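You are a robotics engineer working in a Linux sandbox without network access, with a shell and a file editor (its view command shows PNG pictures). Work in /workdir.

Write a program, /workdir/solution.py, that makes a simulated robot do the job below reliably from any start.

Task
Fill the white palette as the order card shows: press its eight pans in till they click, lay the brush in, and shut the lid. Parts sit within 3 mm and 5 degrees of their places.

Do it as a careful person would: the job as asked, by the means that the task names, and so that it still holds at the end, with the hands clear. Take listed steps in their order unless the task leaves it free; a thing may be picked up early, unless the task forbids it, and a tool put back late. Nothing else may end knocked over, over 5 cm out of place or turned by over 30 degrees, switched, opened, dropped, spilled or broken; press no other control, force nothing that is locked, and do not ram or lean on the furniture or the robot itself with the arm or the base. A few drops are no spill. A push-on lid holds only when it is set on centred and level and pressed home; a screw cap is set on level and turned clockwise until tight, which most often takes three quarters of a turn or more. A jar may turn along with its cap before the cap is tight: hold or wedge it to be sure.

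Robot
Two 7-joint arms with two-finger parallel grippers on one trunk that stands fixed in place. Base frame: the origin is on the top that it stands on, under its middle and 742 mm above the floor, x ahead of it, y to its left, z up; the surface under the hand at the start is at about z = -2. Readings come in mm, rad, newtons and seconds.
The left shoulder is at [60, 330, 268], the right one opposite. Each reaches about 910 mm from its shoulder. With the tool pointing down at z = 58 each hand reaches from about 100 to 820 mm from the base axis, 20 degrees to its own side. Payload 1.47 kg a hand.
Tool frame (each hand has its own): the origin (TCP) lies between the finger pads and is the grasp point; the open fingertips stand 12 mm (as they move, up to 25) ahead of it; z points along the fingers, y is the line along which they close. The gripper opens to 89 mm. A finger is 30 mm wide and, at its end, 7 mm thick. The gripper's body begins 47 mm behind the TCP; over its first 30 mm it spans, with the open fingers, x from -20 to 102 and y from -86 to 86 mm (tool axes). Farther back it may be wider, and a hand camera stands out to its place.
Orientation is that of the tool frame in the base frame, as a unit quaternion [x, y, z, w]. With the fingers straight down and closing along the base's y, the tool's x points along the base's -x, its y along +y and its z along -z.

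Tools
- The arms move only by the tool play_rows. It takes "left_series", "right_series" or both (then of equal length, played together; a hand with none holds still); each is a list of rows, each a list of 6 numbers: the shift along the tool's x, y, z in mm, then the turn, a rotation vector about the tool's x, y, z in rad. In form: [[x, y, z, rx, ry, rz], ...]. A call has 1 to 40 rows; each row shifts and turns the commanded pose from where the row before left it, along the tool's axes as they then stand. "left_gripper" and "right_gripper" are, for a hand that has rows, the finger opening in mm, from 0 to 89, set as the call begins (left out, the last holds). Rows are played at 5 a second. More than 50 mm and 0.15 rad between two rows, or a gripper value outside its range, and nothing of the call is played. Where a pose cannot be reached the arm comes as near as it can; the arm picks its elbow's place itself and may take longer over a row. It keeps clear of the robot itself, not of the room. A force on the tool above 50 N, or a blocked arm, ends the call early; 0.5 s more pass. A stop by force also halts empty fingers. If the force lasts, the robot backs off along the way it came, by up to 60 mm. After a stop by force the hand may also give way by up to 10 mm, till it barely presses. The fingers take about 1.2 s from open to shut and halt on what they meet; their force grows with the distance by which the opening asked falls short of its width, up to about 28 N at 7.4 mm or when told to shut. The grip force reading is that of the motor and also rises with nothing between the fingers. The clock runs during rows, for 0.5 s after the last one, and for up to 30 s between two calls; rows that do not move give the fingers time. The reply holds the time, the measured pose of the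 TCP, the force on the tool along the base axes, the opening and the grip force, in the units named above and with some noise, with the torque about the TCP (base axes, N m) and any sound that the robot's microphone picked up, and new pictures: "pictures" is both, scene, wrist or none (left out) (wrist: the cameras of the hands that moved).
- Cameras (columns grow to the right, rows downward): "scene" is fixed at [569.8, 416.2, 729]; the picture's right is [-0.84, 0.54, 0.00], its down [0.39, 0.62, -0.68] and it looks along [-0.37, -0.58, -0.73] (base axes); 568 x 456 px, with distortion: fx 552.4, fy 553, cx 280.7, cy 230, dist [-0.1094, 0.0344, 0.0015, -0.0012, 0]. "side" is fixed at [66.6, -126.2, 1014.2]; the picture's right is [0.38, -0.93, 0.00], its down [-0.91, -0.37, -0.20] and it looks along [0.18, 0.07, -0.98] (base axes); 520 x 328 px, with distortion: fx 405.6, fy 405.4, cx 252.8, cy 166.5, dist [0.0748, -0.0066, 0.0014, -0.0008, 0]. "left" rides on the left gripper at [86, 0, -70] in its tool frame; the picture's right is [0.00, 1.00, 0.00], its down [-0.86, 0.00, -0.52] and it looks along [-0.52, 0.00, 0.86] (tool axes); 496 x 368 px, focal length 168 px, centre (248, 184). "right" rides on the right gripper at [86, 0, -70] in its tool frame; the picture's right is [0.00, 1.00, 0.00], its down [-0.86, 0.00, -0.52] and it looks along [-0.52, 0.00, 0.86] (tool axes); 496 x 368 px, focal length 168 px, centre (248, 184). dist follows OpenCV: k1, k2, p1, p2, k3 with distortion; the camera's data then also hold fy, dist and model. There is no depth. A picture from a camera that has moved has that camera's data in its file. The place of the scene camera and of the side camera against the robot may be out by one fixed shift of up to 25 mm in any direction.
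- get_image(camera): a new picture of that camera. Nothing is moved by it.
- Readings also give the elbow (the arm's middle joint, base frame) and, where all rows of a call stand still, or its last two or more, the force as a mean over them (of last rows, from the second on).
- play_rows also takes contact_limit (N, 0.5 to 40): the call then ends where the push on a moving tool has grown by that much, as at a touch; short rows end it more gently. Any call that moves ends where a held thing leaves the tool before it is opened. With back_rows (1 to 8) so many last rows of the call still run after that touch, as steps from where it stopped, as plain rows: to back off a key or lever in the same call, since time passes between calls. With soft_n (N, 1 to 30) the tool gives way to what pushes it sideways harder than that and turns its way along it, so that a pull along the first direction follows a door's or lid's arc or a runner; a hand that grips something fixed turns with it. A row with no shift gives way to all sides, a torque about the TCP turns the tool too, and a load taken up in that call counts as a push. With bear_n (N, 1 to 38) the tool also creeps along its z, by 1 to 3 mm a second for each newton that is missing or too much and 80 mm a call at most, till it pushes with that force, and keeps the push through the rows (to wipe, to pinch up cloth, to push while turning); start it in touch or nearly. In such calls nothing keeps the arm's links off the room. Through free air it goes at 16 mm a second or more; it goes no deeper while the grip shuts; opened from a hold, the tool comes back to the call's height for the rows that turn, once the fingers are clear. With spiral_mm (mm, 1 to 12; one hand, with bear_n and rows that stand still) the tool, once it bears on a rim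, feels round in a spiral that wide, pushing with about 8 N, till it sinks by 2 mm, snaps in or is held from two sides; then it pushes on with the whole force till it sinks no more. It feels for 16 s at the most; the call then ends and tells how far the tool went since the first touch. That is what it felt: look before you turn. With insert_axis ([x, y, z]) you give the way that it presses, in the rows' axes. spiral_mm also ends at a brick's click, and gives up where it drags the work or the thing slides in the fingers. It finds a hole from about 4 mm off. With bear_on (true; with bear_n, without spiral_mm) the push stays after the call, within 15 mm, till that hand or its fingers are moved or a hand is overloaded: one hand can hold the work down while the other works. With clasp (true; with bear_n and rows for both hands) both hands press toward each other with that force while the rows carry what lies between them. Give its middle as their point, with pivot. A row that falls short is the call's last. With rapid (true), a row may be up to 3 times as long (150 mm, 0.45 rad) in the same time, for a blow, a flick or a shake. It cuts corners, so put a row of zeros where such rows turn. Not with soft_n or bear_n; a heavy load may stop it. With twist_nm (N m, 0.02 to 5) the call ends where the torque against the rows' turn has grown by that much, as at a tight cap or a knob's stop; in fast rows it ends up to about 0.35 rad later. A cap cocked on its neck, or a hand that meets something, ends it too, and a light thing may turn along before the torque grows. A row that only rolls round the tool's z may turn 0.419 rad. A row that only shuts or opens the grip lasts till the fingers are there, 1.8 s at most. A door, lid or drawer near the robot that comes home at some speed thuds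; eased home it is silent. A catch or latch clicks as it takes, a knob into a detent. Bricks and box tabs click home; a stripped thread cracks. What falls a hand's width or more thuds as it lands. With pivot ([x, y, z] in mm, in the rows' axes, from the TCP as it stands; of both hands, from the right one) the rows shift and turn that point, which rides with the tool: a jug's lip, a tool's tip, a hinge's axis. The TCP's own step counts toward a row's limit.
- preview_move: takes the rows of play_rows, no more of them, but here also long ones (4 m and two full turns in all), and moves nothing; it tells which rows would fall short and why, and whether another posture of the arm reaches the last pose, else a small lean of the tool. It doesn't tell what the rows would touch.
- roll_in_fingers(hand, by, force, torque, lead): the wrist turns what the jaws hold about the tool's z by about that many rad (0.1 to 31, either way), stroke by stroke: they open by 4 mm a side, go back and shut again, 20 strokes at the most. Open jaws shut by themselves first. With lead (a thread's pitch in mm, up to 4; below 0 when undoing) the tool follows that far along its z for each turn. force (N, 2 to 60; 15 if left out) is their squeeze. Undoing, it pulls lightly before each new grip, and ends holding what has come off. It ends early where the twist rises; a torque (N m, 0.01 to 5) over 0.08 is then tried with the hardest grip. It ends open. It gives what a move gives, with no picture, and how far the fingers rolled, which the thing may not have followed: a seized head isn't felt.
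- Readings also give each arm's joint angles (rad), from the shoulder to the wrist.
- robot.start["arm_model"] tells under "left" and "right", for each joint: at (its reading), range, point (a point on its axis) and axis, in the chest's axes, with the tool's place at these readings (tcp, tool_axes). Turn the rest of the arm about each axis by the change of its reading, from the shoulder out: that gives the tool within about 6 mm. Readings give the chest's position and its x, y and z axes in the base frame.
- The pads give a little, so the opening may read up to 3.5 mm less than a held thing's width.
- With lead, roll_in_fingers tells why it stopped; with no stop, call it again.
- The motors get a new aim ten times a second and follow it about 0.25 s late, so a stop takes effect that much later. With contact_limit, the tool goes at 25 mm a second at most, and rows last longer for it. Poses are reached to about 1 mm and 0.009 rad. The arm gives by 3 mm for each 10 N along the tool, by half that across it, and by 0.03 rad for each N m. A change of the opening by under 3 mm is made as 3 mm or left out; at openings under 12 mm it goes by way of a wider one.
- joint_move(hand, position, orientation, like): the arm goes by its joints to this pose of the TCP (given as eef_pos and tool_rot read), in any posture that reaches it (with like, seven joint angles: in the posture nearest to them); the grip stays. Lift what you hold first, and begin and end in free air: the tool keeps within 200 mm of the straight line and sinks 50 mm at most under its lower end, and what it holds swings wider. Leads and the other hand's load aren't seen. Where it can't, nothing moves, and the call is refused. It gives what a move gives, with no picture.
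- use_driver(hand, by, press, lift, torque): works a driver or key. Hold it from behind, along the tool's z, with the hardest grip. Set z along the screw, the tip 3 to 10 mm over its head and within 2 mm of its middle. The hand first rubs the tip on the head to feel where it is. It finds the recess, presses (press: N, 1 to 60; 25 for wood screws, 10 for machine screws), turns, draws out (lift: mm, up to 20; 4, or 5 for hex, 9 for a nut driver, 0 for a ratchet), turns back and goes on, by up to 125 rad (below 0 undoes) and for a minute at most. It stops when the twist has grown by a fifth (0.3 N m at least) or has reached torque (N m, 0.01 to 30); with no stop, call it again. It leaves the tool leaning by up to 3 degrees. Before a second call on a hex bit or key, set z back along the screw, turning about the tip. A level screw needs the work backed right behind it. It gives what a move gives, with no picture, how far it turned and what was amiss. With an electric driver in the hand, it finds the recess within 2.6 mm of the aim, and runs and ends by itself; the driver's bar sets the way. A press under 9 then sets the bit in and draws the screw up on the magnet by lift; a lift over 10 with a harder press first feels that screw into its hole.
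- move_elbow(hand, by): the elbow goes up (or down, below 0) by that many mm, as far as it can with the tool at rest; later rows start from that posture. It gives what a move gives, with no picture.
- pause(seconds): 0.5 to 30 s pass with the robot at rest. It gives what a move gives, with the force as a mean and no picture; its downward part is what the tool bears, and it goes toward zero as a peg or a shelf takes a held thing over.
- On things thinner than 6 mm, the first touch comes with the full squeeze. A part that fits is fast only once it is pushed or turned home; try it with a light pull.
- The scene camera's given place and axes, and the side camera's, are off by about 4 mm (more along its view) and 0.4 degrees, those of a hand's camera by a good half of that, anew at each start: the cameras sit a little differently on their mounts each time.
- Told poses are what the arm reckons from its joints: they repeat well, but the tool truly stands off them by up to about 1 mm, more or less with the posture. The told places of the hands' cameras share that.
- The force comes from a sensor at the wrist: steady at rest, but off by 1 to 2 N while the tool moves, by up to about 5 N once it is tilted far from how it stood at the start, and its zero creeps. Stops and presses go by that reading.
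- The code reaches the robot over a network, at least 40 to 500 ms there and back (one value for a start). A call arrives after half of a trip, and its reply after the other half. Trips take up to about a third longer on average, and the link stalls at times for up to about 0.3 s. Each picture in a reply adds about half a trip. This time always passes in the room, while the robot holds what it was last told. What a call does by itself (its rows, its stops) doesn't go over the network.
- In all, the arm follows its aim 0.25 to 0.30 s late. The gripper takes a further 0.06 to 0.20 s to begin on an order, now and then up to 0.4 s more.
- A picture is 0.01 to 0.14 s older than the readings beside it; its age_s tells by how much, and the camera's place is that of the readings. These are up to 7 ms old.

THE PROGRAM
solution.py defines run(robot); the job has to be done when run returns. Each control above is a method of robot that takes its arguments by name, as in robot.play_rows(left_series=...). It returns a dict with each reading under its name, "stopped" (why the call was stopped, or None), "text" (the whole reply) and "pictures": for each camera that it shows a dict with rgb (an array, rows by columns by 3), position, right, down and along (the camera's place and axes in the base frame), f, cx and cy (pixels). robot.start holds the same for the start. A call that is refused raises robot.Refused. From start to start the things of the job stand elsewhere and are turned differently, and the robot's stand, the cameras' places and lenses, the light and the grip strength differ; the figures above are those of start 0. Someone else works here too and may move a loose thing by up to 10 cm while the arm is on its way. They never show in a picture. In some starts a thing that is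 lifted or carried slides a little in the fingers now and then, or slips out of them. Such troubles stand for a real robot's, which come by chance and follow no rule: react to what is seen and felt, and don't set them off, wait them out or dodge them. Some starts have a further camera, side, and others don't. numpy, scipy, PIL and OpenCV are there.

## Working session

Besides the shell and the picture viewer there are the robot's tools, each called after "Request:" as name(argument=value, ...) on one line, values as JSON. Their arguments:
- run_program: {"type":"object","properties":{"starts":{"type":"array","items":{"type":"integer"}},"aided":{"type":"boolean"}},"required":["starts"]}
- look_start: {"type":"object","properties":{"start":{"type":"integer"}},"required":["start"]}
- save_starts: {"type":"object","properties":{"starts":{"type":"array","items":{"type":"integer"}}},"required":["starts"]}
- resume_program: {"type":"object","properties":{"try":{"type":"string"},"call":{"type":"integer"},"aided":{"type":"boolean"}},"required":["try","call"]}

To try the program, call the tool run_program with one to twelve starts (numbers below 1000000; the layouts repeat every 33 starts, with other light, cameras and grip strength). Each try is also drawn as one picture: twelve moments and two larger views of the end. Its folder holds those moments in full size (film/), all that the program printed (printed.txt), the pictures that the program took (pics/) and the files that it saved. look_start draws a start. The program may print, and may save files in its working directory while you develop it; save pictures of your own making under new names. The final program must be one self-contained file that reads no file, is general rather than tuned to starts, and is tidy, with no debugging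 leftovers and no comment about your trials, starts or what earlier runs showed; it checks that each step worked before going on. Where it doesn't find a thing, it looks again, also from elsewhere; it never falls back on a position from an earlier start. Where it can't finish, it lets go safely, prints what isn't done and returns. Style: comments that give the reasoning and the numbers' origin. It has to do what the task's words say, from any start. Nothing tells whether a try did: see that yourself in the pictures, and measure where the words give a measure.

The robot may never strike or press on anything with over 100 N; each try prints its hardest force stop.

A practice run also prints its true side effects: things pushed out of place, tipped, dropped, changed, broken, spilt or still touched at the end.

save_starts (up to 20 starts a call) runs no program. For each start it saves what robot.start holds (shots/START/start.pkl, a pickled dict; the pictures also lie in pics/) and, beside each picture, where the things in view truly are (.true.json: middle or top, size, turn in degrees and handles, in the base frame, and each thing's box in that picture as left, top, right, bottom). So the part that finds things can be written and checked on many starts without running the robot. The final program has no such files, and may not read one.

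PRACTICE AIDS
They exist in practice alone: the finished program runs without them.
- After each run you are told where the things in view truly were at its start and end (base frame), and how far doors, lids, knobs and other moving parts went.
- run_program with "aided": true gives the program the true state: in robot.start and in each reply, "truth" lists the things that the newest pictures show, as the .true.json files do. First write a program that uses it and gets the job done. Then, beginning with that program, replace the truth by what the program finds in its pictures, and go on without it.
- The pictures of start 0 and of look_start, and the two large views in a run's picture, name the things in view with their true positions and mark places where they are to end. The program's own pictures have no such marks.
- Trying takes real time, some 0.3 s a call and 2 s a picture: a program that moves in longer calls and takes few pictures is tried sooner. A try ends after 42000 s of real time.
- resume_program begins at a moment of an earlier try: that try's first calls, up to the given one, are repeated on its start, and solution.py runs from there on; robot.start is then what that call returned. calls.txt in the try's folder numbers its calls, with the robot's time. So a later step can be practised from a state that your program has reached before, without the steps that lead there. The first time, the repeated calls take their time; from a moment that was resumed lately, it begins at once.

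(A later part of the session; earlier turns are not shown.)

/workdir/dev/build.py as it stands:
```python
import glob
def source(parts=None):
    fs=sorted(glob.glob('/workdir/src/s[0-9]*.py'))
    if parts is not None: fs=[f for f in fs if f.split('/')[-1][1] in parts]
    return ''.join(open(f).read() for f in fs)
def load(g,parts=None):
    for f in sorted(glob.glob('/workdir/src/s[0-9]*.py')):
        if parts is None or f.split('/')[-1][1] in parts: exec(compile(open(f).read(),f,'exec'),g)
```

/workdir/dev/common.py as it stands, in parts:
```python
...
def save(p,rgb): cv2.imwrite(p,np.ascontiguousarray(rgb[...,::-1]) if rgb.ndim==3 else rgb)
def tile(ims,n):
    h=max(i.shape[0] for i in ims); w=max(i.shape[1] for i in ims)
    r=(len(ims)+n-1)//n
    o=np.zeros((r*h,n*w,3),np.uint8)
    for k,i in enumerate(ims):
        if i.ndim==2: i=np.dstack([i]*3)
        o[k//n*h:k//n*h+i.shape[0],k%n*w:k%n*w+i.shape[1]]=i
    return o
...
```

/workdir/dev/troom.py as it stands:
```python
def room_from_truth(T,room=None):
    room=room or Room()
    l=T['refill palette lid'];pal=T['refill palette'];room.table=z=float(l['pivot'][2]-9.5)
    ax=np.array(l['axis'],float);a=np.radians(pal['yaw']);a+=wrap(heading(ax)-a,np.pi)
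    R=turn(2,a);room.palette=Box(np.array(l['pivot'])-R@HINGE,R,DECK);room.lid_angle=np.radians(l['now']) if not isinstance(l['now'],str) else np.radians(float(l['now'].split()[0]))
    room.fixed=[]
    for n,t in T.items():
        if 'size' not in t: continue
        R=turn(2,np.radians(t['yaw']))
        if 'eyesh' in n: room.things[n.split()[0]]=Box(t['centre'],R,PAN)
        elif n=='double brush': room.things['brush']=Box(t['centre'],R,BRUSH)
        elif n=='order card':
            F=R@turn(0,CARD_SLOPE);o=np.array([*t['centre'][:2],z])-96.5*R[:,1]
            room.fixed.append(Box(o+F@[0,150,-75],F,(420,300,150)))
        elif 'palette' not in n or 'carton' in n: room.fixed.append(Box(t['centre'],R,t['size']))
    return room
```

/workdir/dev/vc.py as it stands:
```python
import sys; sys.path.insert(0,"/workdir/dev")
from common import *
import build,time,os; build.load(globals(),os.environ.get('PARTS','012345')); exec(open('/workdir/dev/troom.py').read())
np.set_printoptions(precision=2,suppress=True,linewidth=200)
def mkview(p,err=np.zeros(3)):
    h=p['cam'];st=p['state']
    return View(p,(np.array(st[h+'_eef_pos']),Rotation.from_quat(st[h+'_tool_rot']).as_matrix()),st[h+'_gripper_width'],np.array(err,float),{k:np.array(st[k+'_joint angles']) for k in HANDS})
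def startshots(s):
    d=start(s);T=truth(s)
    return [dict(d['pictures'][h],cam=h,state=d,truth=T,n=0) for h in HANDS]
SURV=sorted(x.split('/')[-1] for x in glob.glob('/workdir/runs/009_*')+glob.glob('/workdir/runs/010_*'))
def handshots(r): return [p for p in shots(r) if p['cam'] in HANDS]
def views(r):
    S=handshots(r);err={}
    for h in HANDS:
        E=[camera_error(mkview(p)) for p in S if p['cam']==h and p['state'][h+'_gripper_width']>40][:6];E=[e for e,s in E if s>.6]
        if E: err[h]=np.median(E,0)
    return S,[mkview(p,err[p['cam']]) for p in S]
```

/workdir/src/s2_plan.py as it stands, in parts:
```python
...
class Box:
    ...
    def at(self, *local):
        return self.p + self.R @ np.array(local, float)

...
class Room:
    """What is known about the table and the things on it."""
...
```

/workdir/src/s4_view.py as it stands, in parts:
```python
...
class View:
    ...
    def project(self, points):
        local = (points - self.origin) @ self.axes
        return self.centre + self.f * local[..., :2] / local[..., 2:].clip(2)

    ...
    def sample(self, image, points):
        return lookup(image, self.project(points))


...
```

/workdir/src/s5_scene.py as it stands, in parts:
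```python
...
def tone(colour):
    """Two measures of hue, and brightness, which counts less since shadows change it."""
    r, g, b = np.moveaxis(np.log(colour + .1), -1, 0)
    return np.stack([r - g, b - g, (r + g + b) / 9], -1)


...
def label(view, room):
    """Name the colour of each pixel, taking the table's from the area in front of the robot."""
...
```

View /workdir/tmp/a.png

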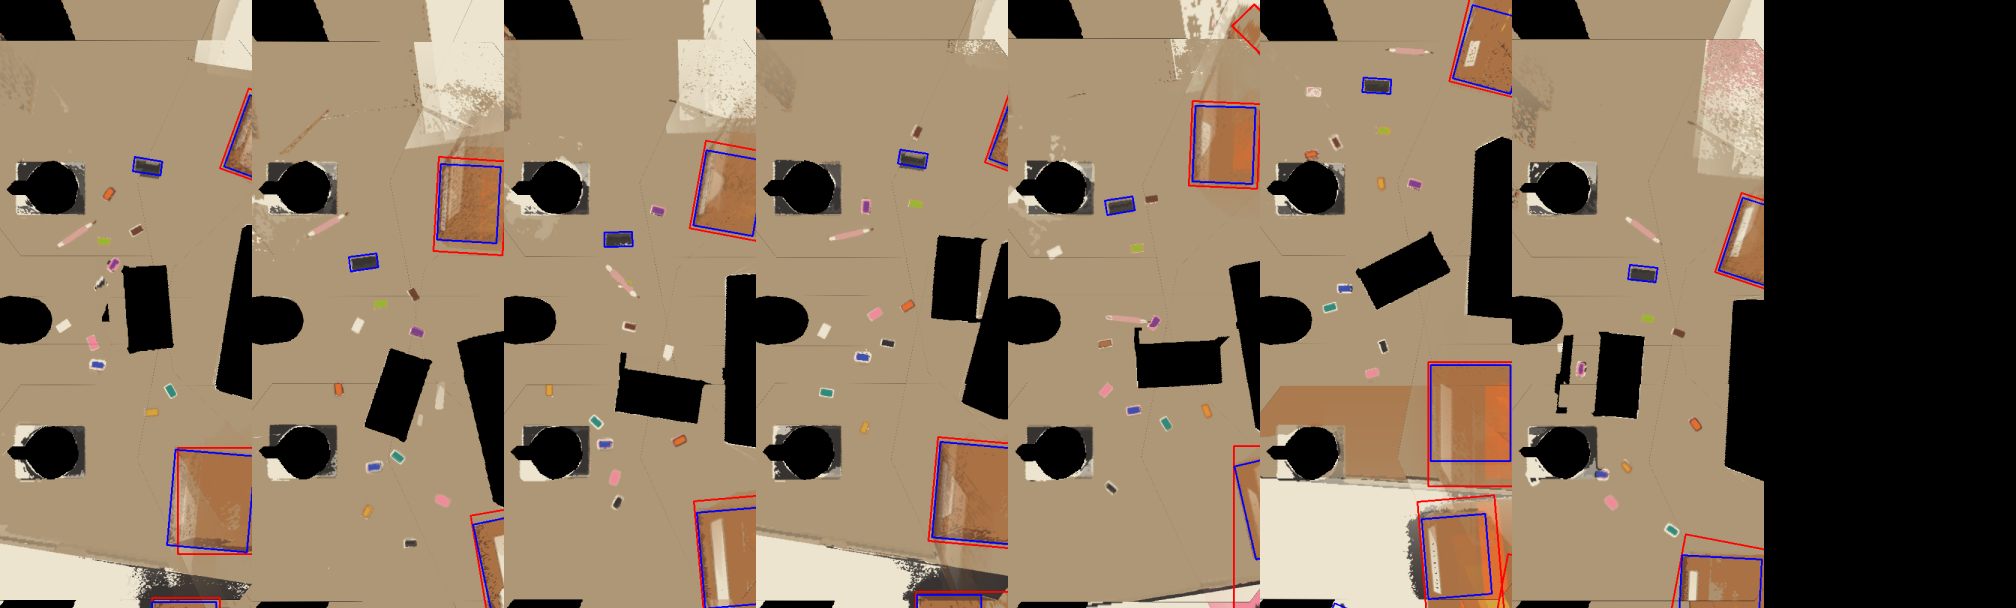

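```bash
cat > /tmp/a.py <<'E'
exec(open('/workdir/dev/vc.py').read())
ims=[]
for r,names in(('010_start127',('gold','orange','black','green')),('010_start152',('gold','orange','purple','pink','white','black')),('010_start131',('white','orange','brown','green')),('010_start110',('pink','green')),('010_start101',('black','purple')),('010_start108',('pink','brush'))):
    S,V=views(r);TR=room_from_truth(S[-1]['truth'])
    for n in names:
        b=TR.things[n];v=max(V,key=lambda v:v.sample(v.free,b.p[None,None])[0,0]*(v.origin[2])/max((b.p-v.origin)@v.axes[:,2],30)**3);label(v,Room())
        c=v.project(b.at(0,0,4));im=cv2.getRectSubPix(v.rgb,(38,38),tuple(c.round()+.5));px=v.sample(v.rgb,b.at(0,0,4)[None,None])[0,0]
        print(r[-3:],n,px.round(),v.table_colour.round(),tone(px/v.table_colour),tone(np.array(COLOURS.get(n,COLOURS['handle'])[:3])))
        ims.append(cv2.resize(im.astype(np.uint8),None,fx=5,fy=5,interpolation=cv2.INTER_NEAREST))
save('/workdir/tmp/a.png',tile(ims,10))
E
python3 /tmp/a.py
```

```text
127 gold [245. 178.  61.] [242. 202. 158.] [ 0.13 -0.7  -0.07] [ 0.11 -0.64 -0.  ]
127 orange [248. 139.  80.] [198. 162. 121.] [ 0.34 -0.23 -0.  ] [ 0.53 -0.49 -0.06]
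127 black [79. 69. 64.] [242. 202. 158.] [-0.04  0.14 -0.26] [-0.05  0.17 -0.26]
127 green [155. 182.  45.] [208. 171. 130.] [-0.32 -0.97 -0.09] [-0.33 -0.91 -0.05]
152 gold [242. 197.  76.] [189. 174. 141.] [ 0.11 -0.66  0.01] [ 0.11 -0.64 -0.  ]
152 orange [237. 117.  53.] [203. 187. 153.] [ 0.56 -0.49 -0.1 ] [ 0.53 -0.49 -0.06]
152 purple [120.  77. 138.] [173. 159. 129.] [ 0.31  0.69 -0.07] [ 0.44  0.87 -0.07]
152 pink [255. 163. 190.] [189. 174. 141.] [0.33 0.33 0.09] [0.37 0.33 0.08]
152 white [234. 233. 217.] [173. 159. 129.] [-0.07  0.13  0.16] [-0.1   0.14  0.16]
152 black [90. 95. 96.] [167. 153. 122.] [-0.12  0.2  -0.1 ] [-0.05  0.17 -0.26]
131 white [250. 222. 191.] [177. 141.  99.] [-0.11  0.18  0.18] [-0.1   0.14  0.16]
131 orange [221.  96.  36.] [167. 132.  92.] [ 0.54 -0.52 -0.06] [ 0.53 -0.49 -0.06]
131 brown [117.  66.  41.] [184. 146. 104.] [ 0.29 -0.11 -0.18] [ 0.27 -0.09 -0.17]
131 green [148. 169.  39.] [184. 146. 104.] [-0.33 -0.98 -0.07] [-0.33 -0.91 -0.05]
110 pink [254. 148. 171.] [195. 165. 134.] [0.34 0.32 0.07] [0.37 0.33 0.08]
110 green [167. 122. 117.] [147. 129. 105.] [0.17 0.15 0.05] [-0.33 -0.91 -0.05]
101 black [62. 56. 51.] [170. 143. 111.] [-0.05  0.14 -0.23] [-0.05  0.17 -0.26]
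101 purple [111.  54. 115.] [170. 143. 111.] [ 0.45  0.86 -0.1 ] [ 0.44  0.87 -0.07]
108 pink [239. 135. 143.] [162. 131.  94.] [0.33 0.36 0.12] [0.37 0.33 0.08]
108 brush [216. 147. 133.] [171. 139. 101.] [0.16 0.19 0.09] [0.14 0.16 0.08]
```

View /workdir/tmp/a.png

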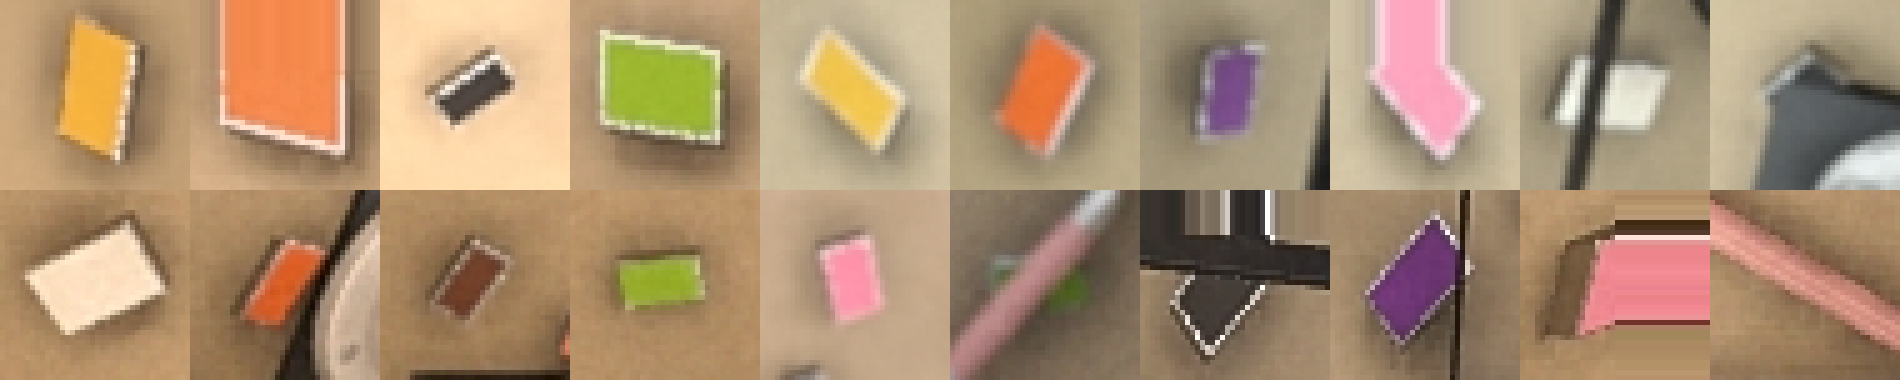

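```bash
cd /workdir; ls; ls src dev runs; wc -l src/*.py dev/*.py; cat src/s0_head.py src/s1_geom.py
```

```text
dev
pics
runs
shots
solution.py
src
start0
tmp
dev:
build.py
common.py
feas.py
maps.py
ov.py
t_survey.py
tap.py
troom.py
vc.py
x_survey.py
xbase.py
xkin.py

runs:
003_start0
004_start0
005_start0
006_start0
007_start0
008_start0
009_start119
009_start99
010_start101
010_start104
010_start108
010_start110
010_start115
010_start127
010_start131
010_start152

src:
s0_head.py
s1_geom.py
s2_plan.py
s3_arms.py
s4_view.py
s5_scene.py
   36 src/s0_head.py
  157 src/s1_geom.py
  274 src/s2_plan.py
  126 src/s3_arms.py
  148 src/s4_view.py
  262 src/s5_scene.py
    8 dev/build.py
   46 dev/common.py
   23 dev/feas.py
   28 dev/maps.py
   22 dev/ov.py
   22 dev/t_survey.py
   37 dev/tap.py
   16 dev/troom.py
   18 dev/vc.py
   20 dev/x_survey.py
   43 dev/xbase.py
   40 dev/xkin.py
 1326 total
"""Fill the eyeshadow palette as the order card shows, lay the brush in and shut the lid.

Lengths are in mm, angles in rad and forces in N. The file has four parts:
geometry of the arms, motion planning, vision, and the job itself.
"""
import copy
import itertools

import cv2
import numpy as np
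from scipy import ndimage
from scipy.optimize import least_squares, linear_sum_assignment
from scipy.sparse.csgraph import dijkstra
from scipy.spatial.transform import Rotation

# ---------------------------------------------------------------------------------------------
# Sizes of the parts, measured in close-up pictures and by touch. The palette's frame has its
# origin on the table under the middle of the deck, u along the row of wells, v toward the hinge.
# ---------------------------------------------------------------------------------------------
DECK = np.array([206., 92., 8.])
WELL = np.array([21., 35.])
WELL_U = np.arange(-84., 85., 24.)
WELL_V = -22.5
TROUGH = np.array([132.4, 40.])
TROUGH_V = 22.3
HINGE = np.array([0., 47., 9.5])
LID_LENGTH, LID_THICKNESS = 93., 9.5
PAN = np.array([20., 34., 10.])
BRUSH = np.array([128., 12., 12.])
HANDLE = np.array([70., 12.])
BRUSH_STAND = np.array([70., 36., 15.])
CARD_WIDTH, CARD_LENGTH, CARD_SLOPE = 420., 300., np.radians(62)
SWATCH = np.array([36., 64.])
SWATCH_U, SWATCH_V = 44.5 * np.arange(-3.5, 4), 132.  # on the card's face, from the middle of its foot

UP = np.array([0., 0., 1.])


# =============================================================================================
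# Geometry of the arms
# =============================================================================================
# From robot.start["arm_model"]: joints turn about z and y by turns, LINKS leads from each joint
# to the next, and the left arm is the right one's mirror image.
HANDS = ('left', 'right')
OTHER = {'left': 'right', 'right': 'left'}
SIDE = {'left': 1., 'right': -1.}
SHOULDER = {hand: np.array([60., 330. * SIDE[hand], 268.]) for hand in HANDS}
SENSE = {'left': np.array([-1., 1, -1, 1, -1, 1, -1]), 'right': np.ones(7)}
LINKS = np.array([[0, 0, 0], [0, 0, 0], [0, 0, 293], [52.5, 0, 0], [-77.5, 0, 342.5], [0, 0, 0],
                  [-76, 0, 97]])
TOOL_LENGTH = 149.8
JOINT_MIN = np.array([-3.054, -2.024, -3.054, -.052, -3.054, -1.658, -3.054])
JOINT_MAX = np.array([3.054, 2.059, 3.054, 3.159, 3.054, 3.106, 3.054])
# Rows that run the last joint into its stop make the elbow swing down, hence its wide margin.
JOINT_MARGIN = np.array([.1, .08, .1, .03, .1, .08, .22])


def turn(axis, angle):
    """Rotation matrices about coordinate axis 0, 1 or 2."""
    angle = np.asarray(angle, float)
    R = np.zeros(angle.shape + (3, 3))
    i, j = (axis + 1) % 3, (axis + 2) % 3
    R[..., axis, axis] = 1
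    R[..., i, i] = R[..., j, j] = np.cos(angle)
    R[..., j, i] = np.sin(angle)
    R[..., i, j] = -np.sin(angle)
    return R


def wrap(angle, period=2 * np.pi):
    return (angle + period / 2) % period - period / 2


def heading(vector):
    return np.arctan2(vector[1], vector[0])


def pointing_down(yaw, tilt=0.):
    """Tool axes with the camera's side toward yaw; a positive tilt leans the hand away from it."""
    return turn(2, yaw) @ np.diag([1., -1, -1]) @ turn(1, tilt)


def finger_reach(opening):
    """How far the fingertips stand ahead of the TCP: they swing on links 55 mm long."""
    return np.sqrt(55 ** 2 - (opening / 2 - 9) ** 2) - 29.7


def link_frames(hand, q):
    """Origins and axes of the seven links and, last, of the tool, for one posture or many."""
    q = np.asarray(q) * SENSE[hand]
    p, R, frames = SHOULDER[hand], np.broadcast_to(np.eye(3), q.shape[:-1] + (3, 3)), []
    for i in range(7):
        p = p + R @ LINKS[i]
        R = R @ turn(1 if i % 2 else 2, q[..., i])
        frames.append((p, R))
    return frames + [(p + R[..., 2] * TOOL_LENGTH, R * [-1, -1, 1])]


def postures(hand, p, R, step=.03):
    """All postures that reach a pose, in closed form for each sampled angle of the last joint."""
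    upright = wrap(heading(p - SHOULDER[hand]) - heading(R[:, 1]) - np.pi / 2)
    q7 = np.arange(-3., 3., step) + (upright + 3) % step
    R6 = (R * [-1, -1, 1]) @ turn(2, -q7)
    wrist = p - R[:, 2] * TOOL_LENGTH - R6 @ LINKS[6] - SHOULDER[hand]
    span = np.linalg.norm(wrist, axis=1, keepdims=True)
    # The distance from shoulder to wrist fixes the elbow's angle.
    upper, fore = LINKS[2] + LINKS[3], LINKS[4]
    bend = (span[:, 0] ** 2 - upper @ upper - fore @ fore) / (2 * np.sqrt(upper @ upper * fore @ fore))
    q4 = np.arccos(np.clip(bend, -1, 1)) + np.arctan2(upper[0], upper[2]) - np.arctan2(fore[0], fore[2])
    R4 = turn(1, q4)
    line = (upper + R4 @ fore) / span
    across = np.broadcast_to([0., 1, 0], line.shape)
    plane = np.stack([line, across, np.cross(line, across)], -1)
    # The arm's plane swivels about that line until the forearm is square to the sixth axis.
    forearm = np.einsum('nji,nj->ni', plane, R4[..., 2])
    e1 = wrist / span
    along = (R6[..., 1] * e1).sum(1, keepdims=True)
    square = R6[..., 1] - along * e1
    size = np.linalg.norm(square, axis=1, keepdims=True) + 1e-9
    square /= size
    cosine = -forearm[:, :1] * along / (forearm[:, 2:] * size + 1e-12)
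    valid = (abs(bend) < .99) & (abs(cosine[:, 0]) < 1)
    found = []
    for swivel in (1, -1):
        e3 = cosine * square + swivel * np.sqrt(np.clip(1 - cosine ** 2, 0, 1)) * np.cross(e1, square)
        R3 = np.stack([e1, np.cross(e3, e1), e3], -1) @ plane.transpose(0, 2, 1)
        W = (R3 @ R4).transpose(0, 2, 1) @ R6
        q5, q6 = np.arctan2(-W[:, 0, 1], W[:, 1, 1]), np.arctan2(-W[:, 2, 0], W[:, 2, 2])
        for s in (1, -1):
            q1, q3 = np.arctan2(s * R3[:, 1, 2], s * R3[:, 0, 2]), np.arctan2(s * R3[:, 2, 1], -s * R3[:, 2, 0])
            q2 = s * np.arccos(np.clip(R3[:, 2, 2], -1, 1))
            found.append(np.stack([q1, q2, q3, q4, q5, q6, q7], 1)[valid] * SENSE[hand])
    q = np.concatenate(found)
    return q[((q > JOINT_MIN + JOINT_MARGIN) & (q < JOINT_MAX - JOINT_MARGIN)).all(1)]


def strain(q):
    """How far a posture is from the plain one: elbow up and the whole arm in one upright plane."""
    return q[..., 2] ** 2 + .3 * q[..., 4] ** 2


def plain_posture(hand, p, R):
    q = postures(hand, p, R)
    return q[np.argmin(strain(q))] if len(q) else None


def nearest_posture(hand, p, R, like):
    q = postures(hand, p, R, .015)
    return q[np.argmin(((q - like) ** 2).sum(1))] if len(q) else None


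def capsule(a, b, radius):
    """Spheres (x, y, z, radius) along a line, close enough together to pass for a rod."""
    count = int(np.linalg.norm(np.subtract(b, a)) / (.8 * radius)) + 2
    return np.linspace([*a, radius], [*b, radius], count)


# The right arm's outline as (link, end, end, radius), fitted to pictures of the robot.
ARM_SHAPE = [(0, (0, 0, -225), (0, 0, 0), 49), (1, (0, 0, 0), (0, 76, 0), 48),
             (1, (0, 82, 0), (0, 72, 105), 40), (1, (0, 55, 110), (0, 0, 110), 45),
             (1, (0, 0, 140), (0, 0, 175), 45), (2, (0, 0, -88), (52.5, 0, 0), 45),
             (3, (0, -36, 0), (0, -70, 0), 44), (3, (0, -85, 0), (-77.5, -80, 100), 34),
             (3, (-77.5, -65, 100), (-77.5, 0, 100), 42), (4, (0, 0, -210), (0, 0, -150), 40),
             (4, (0, -15, -130), (0, -62, -70), 30), (4, (0, -62, -46), (0, -62, 0), 30),
             (4, (0, -52, 0), (0, -26, 0), 39), (5, (0, 0, 0), (-76, 0, -5), 40),
             (5, (-76, 0, 25), (-76, 0, 85), 40)]
ARM_SPHERES = [np.concatenate([capsule(*rod) for k, *rod in ARM_SHAPE if k == link]) for link in range(6)]
ARM_ROOM = 7.  # kept round the links; the arm's own guard acts at about 5 mm


def hand_spheres(opening):
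    """The gripper with its camera, in the tool frame. All but the fingers have 3 mm to spare."""
    y, z = opening / 2, finger_reach(opening)
    finger = [(x, y + 3.5, z - 3.5, 3.7) for x in (-12, -4, 4, 12)]
    finger += [(x, y + 6.5, z - back, 7.5) for x in (-8, 8) for back in (15, 27, 39)]
    finger += [(0, y + 13, z - 51, 17), (0, y + 27, z - 69, 20), (0, 40 + y / 2, -68, 20),
               (0, 28, -69, 25), (0, 14, -100, 40), (0, 42, -135, 16)]
    body = [(0, 0, -69, 25), (0, 0, -135, 42), (-42, 0, -95, 26), (-42, 0, -122, 26),
            (92, 0, -82, 29), (62, 0, -104, 18)]
    return np.concatenate([finger, np.multiply(finger, [1, -1, 1, 1]), body])


def placed(spheres, p, R):
    return p[..., None, :] + spheres[:, :3] @ np.swapaxes(R, -1, -2)


def arm_spheres(hand, q, tool):
    """Centres (posture, sphere, xyz) and radii of an arm and of the spheres on its tool."""
    frames = link_frames(hand, np.atleast_2d(q))
    mirror = [1, -SIDE[hand], 1, 1]
    centres = [placed(spheres * mirror, *frame) for spheres, frame in zip(ARM_SPHERES, frames)]
    radii = [spheres[:, 3] for spheres in ARM_SPHERES]
    return np.concatenate(centres + [placed(tool, *frames[-1])], 1), np.concatenate(radii + [tool[:, 3]])
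```

```bash
cd /workdir; cat src/s2_plan.py src/s3_arms.py
```

```text
# =============================================================================================
# The room and the ways through it
# =============================================================================================
class Box:
    """A thing or an obstacle: its middle, axes and size. Rounding turns it into a cylinder."""

    def __init__(self, p, R, size, rounding=0.):
        self.p, self.R, self.size = np.array(p, float), np.array(R, float), np.array(size, float)
        self.rounding = rounding

    @property
    def yaw(self):
        return heading(self.R[:, 1]) - np.pi / 2

    def at(self, *local):
        return self.p + self.R @ np.array(local, float)

    def local(self, points):
        return (points - self.p) @ self.R

    def spheres(self):
        """Spheres that fill the box, in its own frame."""
        r = self.size.min() / 2
        ticks = [np.linspace(r - side / 2, side / 2 - r, int(np.ceil(side / r / 2))) for side in self.size]
        return np.array([(*centre, r) for centre in itertools.product(*ticks)])


def box_distance(points, boxes):
    """Distance from each point to the nearest of the boxes, negative inside."""
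    nearest = np.full(points.shape[:-1], np.inf)
    for box in boxes:
        x, y, z = np.moveaxis(abs(box.local(points)) - box.size / 2 + [box.rounding, box.rounding, 0], -1, 0)
        flat = np.hypot(x.clip(0), y.clip(0)) + np.maximum(x, y).clip(None, 0) - box.rounding
        nearest = np.minimum(nearest, np.hypot(flat.clip(0), z.clip(0)) + np.maximum(flat, z).clip(None, 0))
    return nearest


def sphere_gap(a, radii_a, b, radii_b):
    """Smallest gap between two sets of spheres, for each posture."""
    squared = (a * a).sum(-1)[..., None] + (b * b).sum(-1)[..., None, :] - 2 * a @ np.swapaxes(b, -1, -2)
    return (np.sqrt(squared.clip(0)) - radii_a[:, None] - radii_b).min((-1, -2))


# The robot's fixed parts: the camera mast (foot, neck, plate, leaning pole), then each arm's
# flange and the sockets behind it.
STAND = [Box((0, 0, 25), np.eye(3), (114, 114, 54), 57), Box((0, 0, 75), np.eye(3), (96, 96, 56), 48),
         Box((-25, 0, 109), np.eye(3), (192, 58, 22)), Box((-69, 0, 370), turn(1, -.23), (44, 44, 520), 10)]
STAND += [Box((60, 330 * side, 6), np.eye(3), (128, 128, 24), 64) for side in (1, -1)]
STAND += [Box((2, 330 * side, 55), np.eye(3), (44, 70, 60)) for side in (1, -1)]


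class Room:
    """What is known about the table and the things on it."""

    def __init__(self):
        self.table = -5.  # a first guess, as the robot stands on the table; vision and touch refine it
        self.things = {}  # the loose things by name
        self.palette = None
        self.lid_angle = None
        self.filled = set()  # the wells with a pan in them
        self.fixed = []  # the card, the cartons and whatever else must stay untouched
        self.posture = {}

    def changed(self, **changes):
        """A copy for trying out a plan."""
        room = copy.copy(self)
        room.things, room.posture = dict(self.things), dict(self.posture)
        vars(room).update(changes)
        return room

    def lid(self, angle=None):
        R = self.palette.R @ turn(0, -(self.lid_angle if angle is None else angle))
        length = LID_LENGTH + 6  # with its tab
        return Box(self.palette.at(*HINGE) + R @ [0, -length / 2, LID_THICKNESS / 2], R,
                   (DECK[0], length, LID_THICKNESS))

    def deck(self, height=16.):
        """The palette's base; by default as high as the pans and the brush stand in it."""
        return Box(self.palette.at(0, 0, height / 2), self.palette.R, (*DECK[:2], height))

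    def seat(self, well, bottom=4.):
        """A pan in its well, with its bottom that high above the table."""
        return Box(self.palette.at(WELL_U[well], WELL_V, bottom + PAN[2] / 2), self.palette.R, PAN)

    def obstacles(self, ignore=()):
        named = dict(self.things)
        if self.palette is not None:
            named.update(deck=self.deck(), lid=self.lid())
        return STAND + self.fixed + [box for name, box in named.items() if name not in ignore]

    def clearance(self, hand, q, tool, ignore=()):
        """The least room round the arm in each posture. Ignoring 'table' lets the fingers touch it."""
        centres, radii = arm_spheres(hand, q, tool)
        ends = np.cumsum([len(spheres) for spheres in ARM_SPHERES])
        radii[:ends[-1]] += ARM_ROOM
        gap = sphere_gap(centres[:, ends[3] + 3:], radii[ends[3] + 3:] - ARM_ROOM,
                         centres[:, :ends[1]], radii[:ends[1]])
        centres, radii = centres[:, ends[0]:], radii[ends[0]:]
        other = OTHER[hand]
        gap = np.minimum(gap, sphere_gap(centres, radii, *arm_spheres(other, self.posture[other], hand_spheres(89))))
        above = centres[..., 2] - self.table
        if 'table' in ignore:
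            above[:, radii < 10] = np.inf
        return np.minimum(gap, (np.minimum(above, box_distance(centres, self.obstacles(ignore))) - radii).min(1))


def best_posture(room, hand, p, R, tool, ignore=(), wanted=12.):
    """The plainest posture for a pose that leaves room round the arm, with its cost, or None."""
    q = postures(hand, p, R)
    q = q[np.argsort(strain(q))]
    q = q[strain(q) < 3]
    if not len(q):
        return None
    # What the hand itself runs into, no posture can mend.
    most = (box_distance(placed(tool, p, R), room.obstacles(ignore)) - tool[:, 3]).min()
    if most < 0:
        return None
    gap = room.clearance(hand, q[:1], tool, ignore)
    if gap[0] < min(wanted, most - .01):
        q = q[::len(q) // 16 + 1]
        gap = room.clearance(hand, q, tool, ignore)
    cost = strain(q[:len(gap)]) + 2 * (1 - gap / wanted).clip(0) ** 2 + 1e3 * (gap < 0)
    best = np.argmin(cost)
    return (q[best], cost[best]) if gap[best] >= 0 else None


def follow(room, hand, q, R, points, tool, ignore=()):
    """The last posture of a straight move through the points, or None if it can't be made."""
    path = [q]
    for p in points:
        q = nearest_posture(hand, p, R, q)
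        if q is None or abs(q - path[-1])[3:].max() > .6:
            return None
        path.append(q)
    return q if room.clearance(hand, np.array(path), tool, ignore).min() >= 0 else None


def between(hand, a, b):
    """Postures on the joints' straight way from a to b, some 15 mm apart at the tool."""
    p = link_frames(hand, np.linspace(a, b, 9))[-1][0]
    length = np.linalg.norm(np.diff(p, axis=0), axis=1).sum() + 110 * abs(b - a).max()
    return np.linspace(a, b, int(length / 15) + 3)


def find_way(room, hand, goal, tool, spare=18., ignore=()):
    """Postures that lead to the goal round all obstacles, or None: a lazily checked roadmap."""
    start = room.posture[hand]
    ends = np.array([start, goal])
    end_p, end_R = link_frames(hand, ends)[-1]
    end_gap = room.clearance(hand, ends, tool, ignore)

    def free(q):
        # Next to either end there need be no more room than there is at that end.
        away = np.linalg.norm(link_frames(hand, q)[-1][0][:, None] - end_p, axis=2)
        need = np.minimum((end_gap - 3 + .04 * away).min(1), spare)
        return room.clearance(hand, q, tool, ignore) >= np.maximum(need, min(end_gap.min() - 1, 0))

    if free(between(hand, start, goal)).all():
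        return [goal]
    nodes = [start, goal]
    for (q, p, R), rise in itertools.product(zip(ends, end_p, end_R), (25, 60, 110, 180)):
        nodes += [nearest_posture(hand, p + rise * UP, R, q), nearest_posture(hand, p - rise * R[:, 2], R, q)]
    nodes = [q for q in nodes if q is not None]
    rng, blocked, clear = np.random.default_rng(0), set(), set()
    bearings = [heading(p - SHOULDER[hand]) for p in end_p]
    for widen in (.2, .5, 1., 1.):
        for _ in range(30):
            bearing = rng.uniform(min(bearings) - widen, max(bearings) + widen)
            p = SHOULDER[hand] + turn(2, bearing)[:, 0] * rng.uniform(190, 560)
            p[2] = end_p[:, 2].min() + rng.uniform(0, 350 * widen)
            q = plain_posture(hand, p, pointing_down(bearing))
            if q is not None:
                q[6] = rng.choice([start[6], goal[6], rng.uniform(*sorted(ends[:, 6]))])
                nodes += [q] if free(q[None])[0] else []
        q = np.array(nodes)
        p = link_frames(hand, q)[-1][0] * [1, 1, 2]  # climbing counts double, so loads stay low
        length = np.linalg.norm(p[:, None] - p, axis=2) + 100 * abs(q[:, None] - q).max(2) + 100
        for _ in range(150):
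            for i, j in blocked:
                length[i, j] = length[j, i] = 0
            before = dijkstra(length, indices=1, return_predecessors=True)[1]
            if before[0] < 0:
                break
            way = [0]
            while way[-1] != 1:
                way.append(before[way[-1]])
            for leg in zip(way, way[1:]):
                if leg not in clear and not free(between(hand, q[leg[0]], q[leg[1]])).all():
                    blocked.add(leg)
                    break
                clear.add(leg)
            else:
                return list(q[way[1:]])
    return None


# Postures of an idle arm, upright and folded outward. Its shoulder bulges by 124 mm on one side,
# which these turn outward, backward or forward, out of the working arm's way.
PARKS = [np.array([q1, q2, -np.pi / 2 - q1, 2. - lean, 0, np.pi - 2, 0])
         for q1, q2, lean in ((-2.9, .25, .06), (1.3, -.25, .25), (-1.57, .25, .25))]


class Reach:
    """A way to bring one hand to a pose: straight in from a point above, where it can look first."""

    def __init__(self, hand, p, R, opening, above, posture, cost, other):
        self.hand, self.p, self.R, self.opening = hand, p, R, opening
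        self.above, self.posture, self.cost, self.other = above, posture, cost, other


def plan_reach(room, hand, p, R, opening, ignore=(), back=40.):
    """How a hand can get to a pose, if need be with the other arm parked anew; None if it can't."""
    tool, ignore, other = hand_spheres(opening), ('table', *ignore), OTHER[hand]
    if (box_distance(placed(tool, p, R), room.obstacles(ignore)) < tool[:, 3]).any():
        return None
    best = None
    for extra, idle in [(0, room.posture[other])] + [(.3, park) for park in PARKS]:
        if best is not None and best.cost < extra + .1:
            break
        trial = room.changed(posture={**room.posture, other: idle})
        found = best_posture(trial, hand, p, R, tool, ignore)
        if found is None or (best is not None and best.cost <= found[1] + extra):
            continue
        for way, far in itertools.product((-R[:, 2], UP), (back, .6 * back)):
            q = follow(trial, hand, found[0], R, p + np.outer([.25, .5, .75, 1], far * way), tool, ignore)
            if q is not None:
                best = Reach(hand, p, R, opening, p + far * way, q, found[1] + extra + .5 * (far < back), idle)
                break
    return best


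TIP_GAP = 3.  # the fingertips stay this far above a pan's bottom, since it sinks 2 mm into its well


class Grip:
    """How a hand holds a thing: quarter turns about the vertical, the tool's tilt, a shift lengthwise."""

    def __init__(self, quarter, tilt=0., shift=0.):
        self.quarter, self.tilt, self.shift = quarter, tilt, shift
        self.plain = quarter % 2 == 0 and not tilt and not shift

    def width(self, thing):
        return abs(pointing_down(thing.yaw + self.quarter * np.pi / 2)[:, 1] @ thing.R) @ thing.size

    def pose(self, thing):
        R = pointing_down(thing.yaw + self.quarter * np.pi / 2, self.tilt)
        reach = finger_reach(self.width(thing))
        # Tilted fingers hold with their low corner, so that part of the pad goes to the middle.
        p = thing.at(self.shift, 0, 0) - R @ [-10 * np.sin(2 * self.tilt), 0, reach - 4]
        bottom = thing.p[2] - abs(thing.R[2]) @ thing.size / 2
        p[2] = bottom + (1 if self.tilt else TIP_GAP) + reach * np.cos(self.tilt) + 15 * abs(np.sin(self.tilt))
        return p, R


def plan_grips(room, name, plain):
    """The ways to take a thing, best first, as (cost, grip, reach)."""
    thing = room.things[name]
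    quarters, shifts = ((0, 2), (0, 22, -22)) if name == 'brush' else (range(4), (0,))
    found = []
    for tilts in [(0,)] if plain else [(0, .25, -.25), (.45, -.45), (.65, -.62, .8)]:
        for quarter, tilt, shift, hand in itertools.product(quarters, tilts, shifts, HANDS):
            grip = Grip(quarter, tilt, shift)
            if plain and not grip.plain:
                continue
            for extra, play in ((0, 14), (.7, 8)):
                reach = plan_reach(room, hand, *grip.pose(thing), grip.width(thing) + play, (name,))
                if reach is not None:
                    found.append((reach.cost + extra + 2 * abs(tilt) + abs(shift) / 20, grip, reach))
                    break
        if any(cost < 2 for cost, _, _ in found):
            break
    return sorted(found, key=lambda option: option[0])


# =============================================================================================
# Moving the arms
# =============================================================================================
class Setback(Exception):
    """A step didn't work out; the job takes a new look and tries again."""


def rows_through(start, poses):
    """The rows of play_rows that lead from one pose through the others."""
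    rows = []
    for (p0, R0), (p1, R1) in zip([start] + poses, poses):
        rows.append(np.r_[(p1 - p0) @ R0, Rotation.from_matrix(R0.T @ R1).as_rotvec()].tolist())
    return rows


class Arms:
    """The robot's controls in terms of poses in the base frame."""

    def __init__(self, robot, room):
        self.robot, self.room = robot, room
        self.note(robot.start)
        # Rows count from the commanded pose, which differs from the measured one under load.
        self.aim = {hand: self.pose(hand) for hand in HANDS}

    def note(self, reply):
        self.reading = reply
        self.room.posture = {hand: np.array(reply[f'{hand}_joint angles']) for hand in HANDS}
        return reply

    def pose(self, hand):
        return (np.array(self.reading[f'{hand}_eef_pos']),
                Rotation.from_quat(self.reading[f'{hand}_tool_rot']).as_matrix())

    def opening(self, hand):
        return self.reading[f'{hand}_gripper_width']

    def force(self, hand):
        return np.array(self.reading[f'{hand}_ft_force'])

    def play(self, hand, poses, opening=None, **options):
        """One row to each pose. A stop that wasn't asked for is a setback."""
        if opening is not None:
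            options[f'{hand}_gripper'] = float(opening)
        for first in range(0, len(poses), 40):
            part = poses[first:first + 40]
            rows = rows_through(self.aim[hand], part)
            reply = self.note(self.robot.play_rows(**{f'{hand}_series': rows}, **options))
            if not reply['stopped']:
                self.aim[hand] = part[-1]
            elif 'as much as was asked' in reply['stopped']:
                start, (end, R) = self.aim[hand][0], part[-1]
                way = (end - start) / np.linalg.norm(end - start)
                self.aim[hand] = start + way * ((self.pose(hand)[0] - start) @ way), R
                break
            else:
                self.aim[hand] = self.pose(hand)
                raise Setback(reply['stopped'])
        return reply

    def move(self, hand, p, R=None, step=25., rest=0, **options):
        """Straight to a pose, then some rows at rest."""
        p0, R0 = self.aim[hand]
        spin = np.zeros(3) if R is None else Rotation.from_matrix(R0.T @ R).as_rotvec()
        count = int(max(np.linalg.norm(p - p0) / step, np.linalg.norm(spin) / .13)) + 1
        shares = np.r_[np.arange(1, count + 1) / count, np.ones(rest)]
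        poses = [(p0 + (p - p0) * s, R0 @ Rotation.from_rotvec(spin * s).as_matrix()) for s in shares]
        return self.play(hand, poses, **options)

    def shift(self, hand, by, **options):
        return self.move(hand, self.aim[hand][0] + by, **options)

    def touch(self, hand, by, limit=3., step=1.5):
        """Feel along a line; True at a touch. The limit lies above the 2 N that motion alone reads."""
        return bool(self.shift(hand, by, step=step, contact_limit=limit)['stopped'])

    def set_opening(self, hand, opening):
        self.play(hand, [self.aim[hand]], opening)
        return self.opening(hand)

    def swing(self, hand, q):
        """To a posture by the joints; False if the robot refuses."""
        p, R = link_frames(hand, q)[-1]
        try:
            reply = self.robot.joint_move(hand=hand, position=p.tolist(), like=q.tolist(),
                                          orientation=Rotation.from_matrix(R).as_quat().tolist())
        except self.robot.Refused:
            return False
        self.note(reply)
        self.aim[hand] = self.pose(hand) if reply['stopped'] else (p, R)
        if reply['stopped']:
            raise Setback(reply['stopped'])
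        return True

    def can_play(self, hand, poses):
        reply = self.robot.preview_move(**{f'{hand}_series': rows_through(self.aim[hand], poses)})
        return 'would fall short' not in reply['text']

    def glide(self, hand, q):
        """To a posture by rows, which go more gently than a swing; False if they would fall short."""
        p, R = link_frames(hand, np.linspace(self.room.posture[hand], q, 200))[-1]
        turned = Rotation.from_matrix(R[:-1].transpose(0, 2, 1) @ R[1:]).magnitude()
        rows = np.cumsum(np.maximum(np.linalg.norm(np.diff(p, axis=0), axis=1) / 32, turned / .115))
        poses = [(p[i], R[i]) for i in [*np.flatnonzero(np.diff(rows.astype(int))) + 1, -1]]
        if not self.can_play(hand, poses[::-(len(poses) // 40 + 1)][::-1]):
            return False
        self.play(hand, poses)
        return True

    def travel(self, hand, goal, load=None, ignore=()):
        """Round the obstacles to a posture; load is the Box that the hand holds, in its frame."""
        tool = hand_spheres(self.opening(hand))
        if load is not None:
            spheres = load.spheres()
            tool = np.r_[tool, np.c_[placed(spheres, load.p, load.R), spheres[:, 3]]]
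        way = find_way(self.room, hand, goal, tool, 18., ignore) or find_way(self.room, hand, goal, tool, 5., ignore)
        if way is None:
            raise Setback(f'the {hand} arm finds no free way')
        first, second = (self.swing, self.glide) if load is None else (self.glide, self.swing)
        for q in way:
            if not (first(hand, q) or second(hand, q)):
                raise Setback(f'the {hand} arm refuses its way')
            # In rows the arm picks its own elbow; where that strays from the plan, set it right.
            if np.linalg.norm(link_frames(hand, q)[3][0] - link_frames(hand, self.room.posture[hand])[3][0]) > 80:
                self.swing(hand, q)
```

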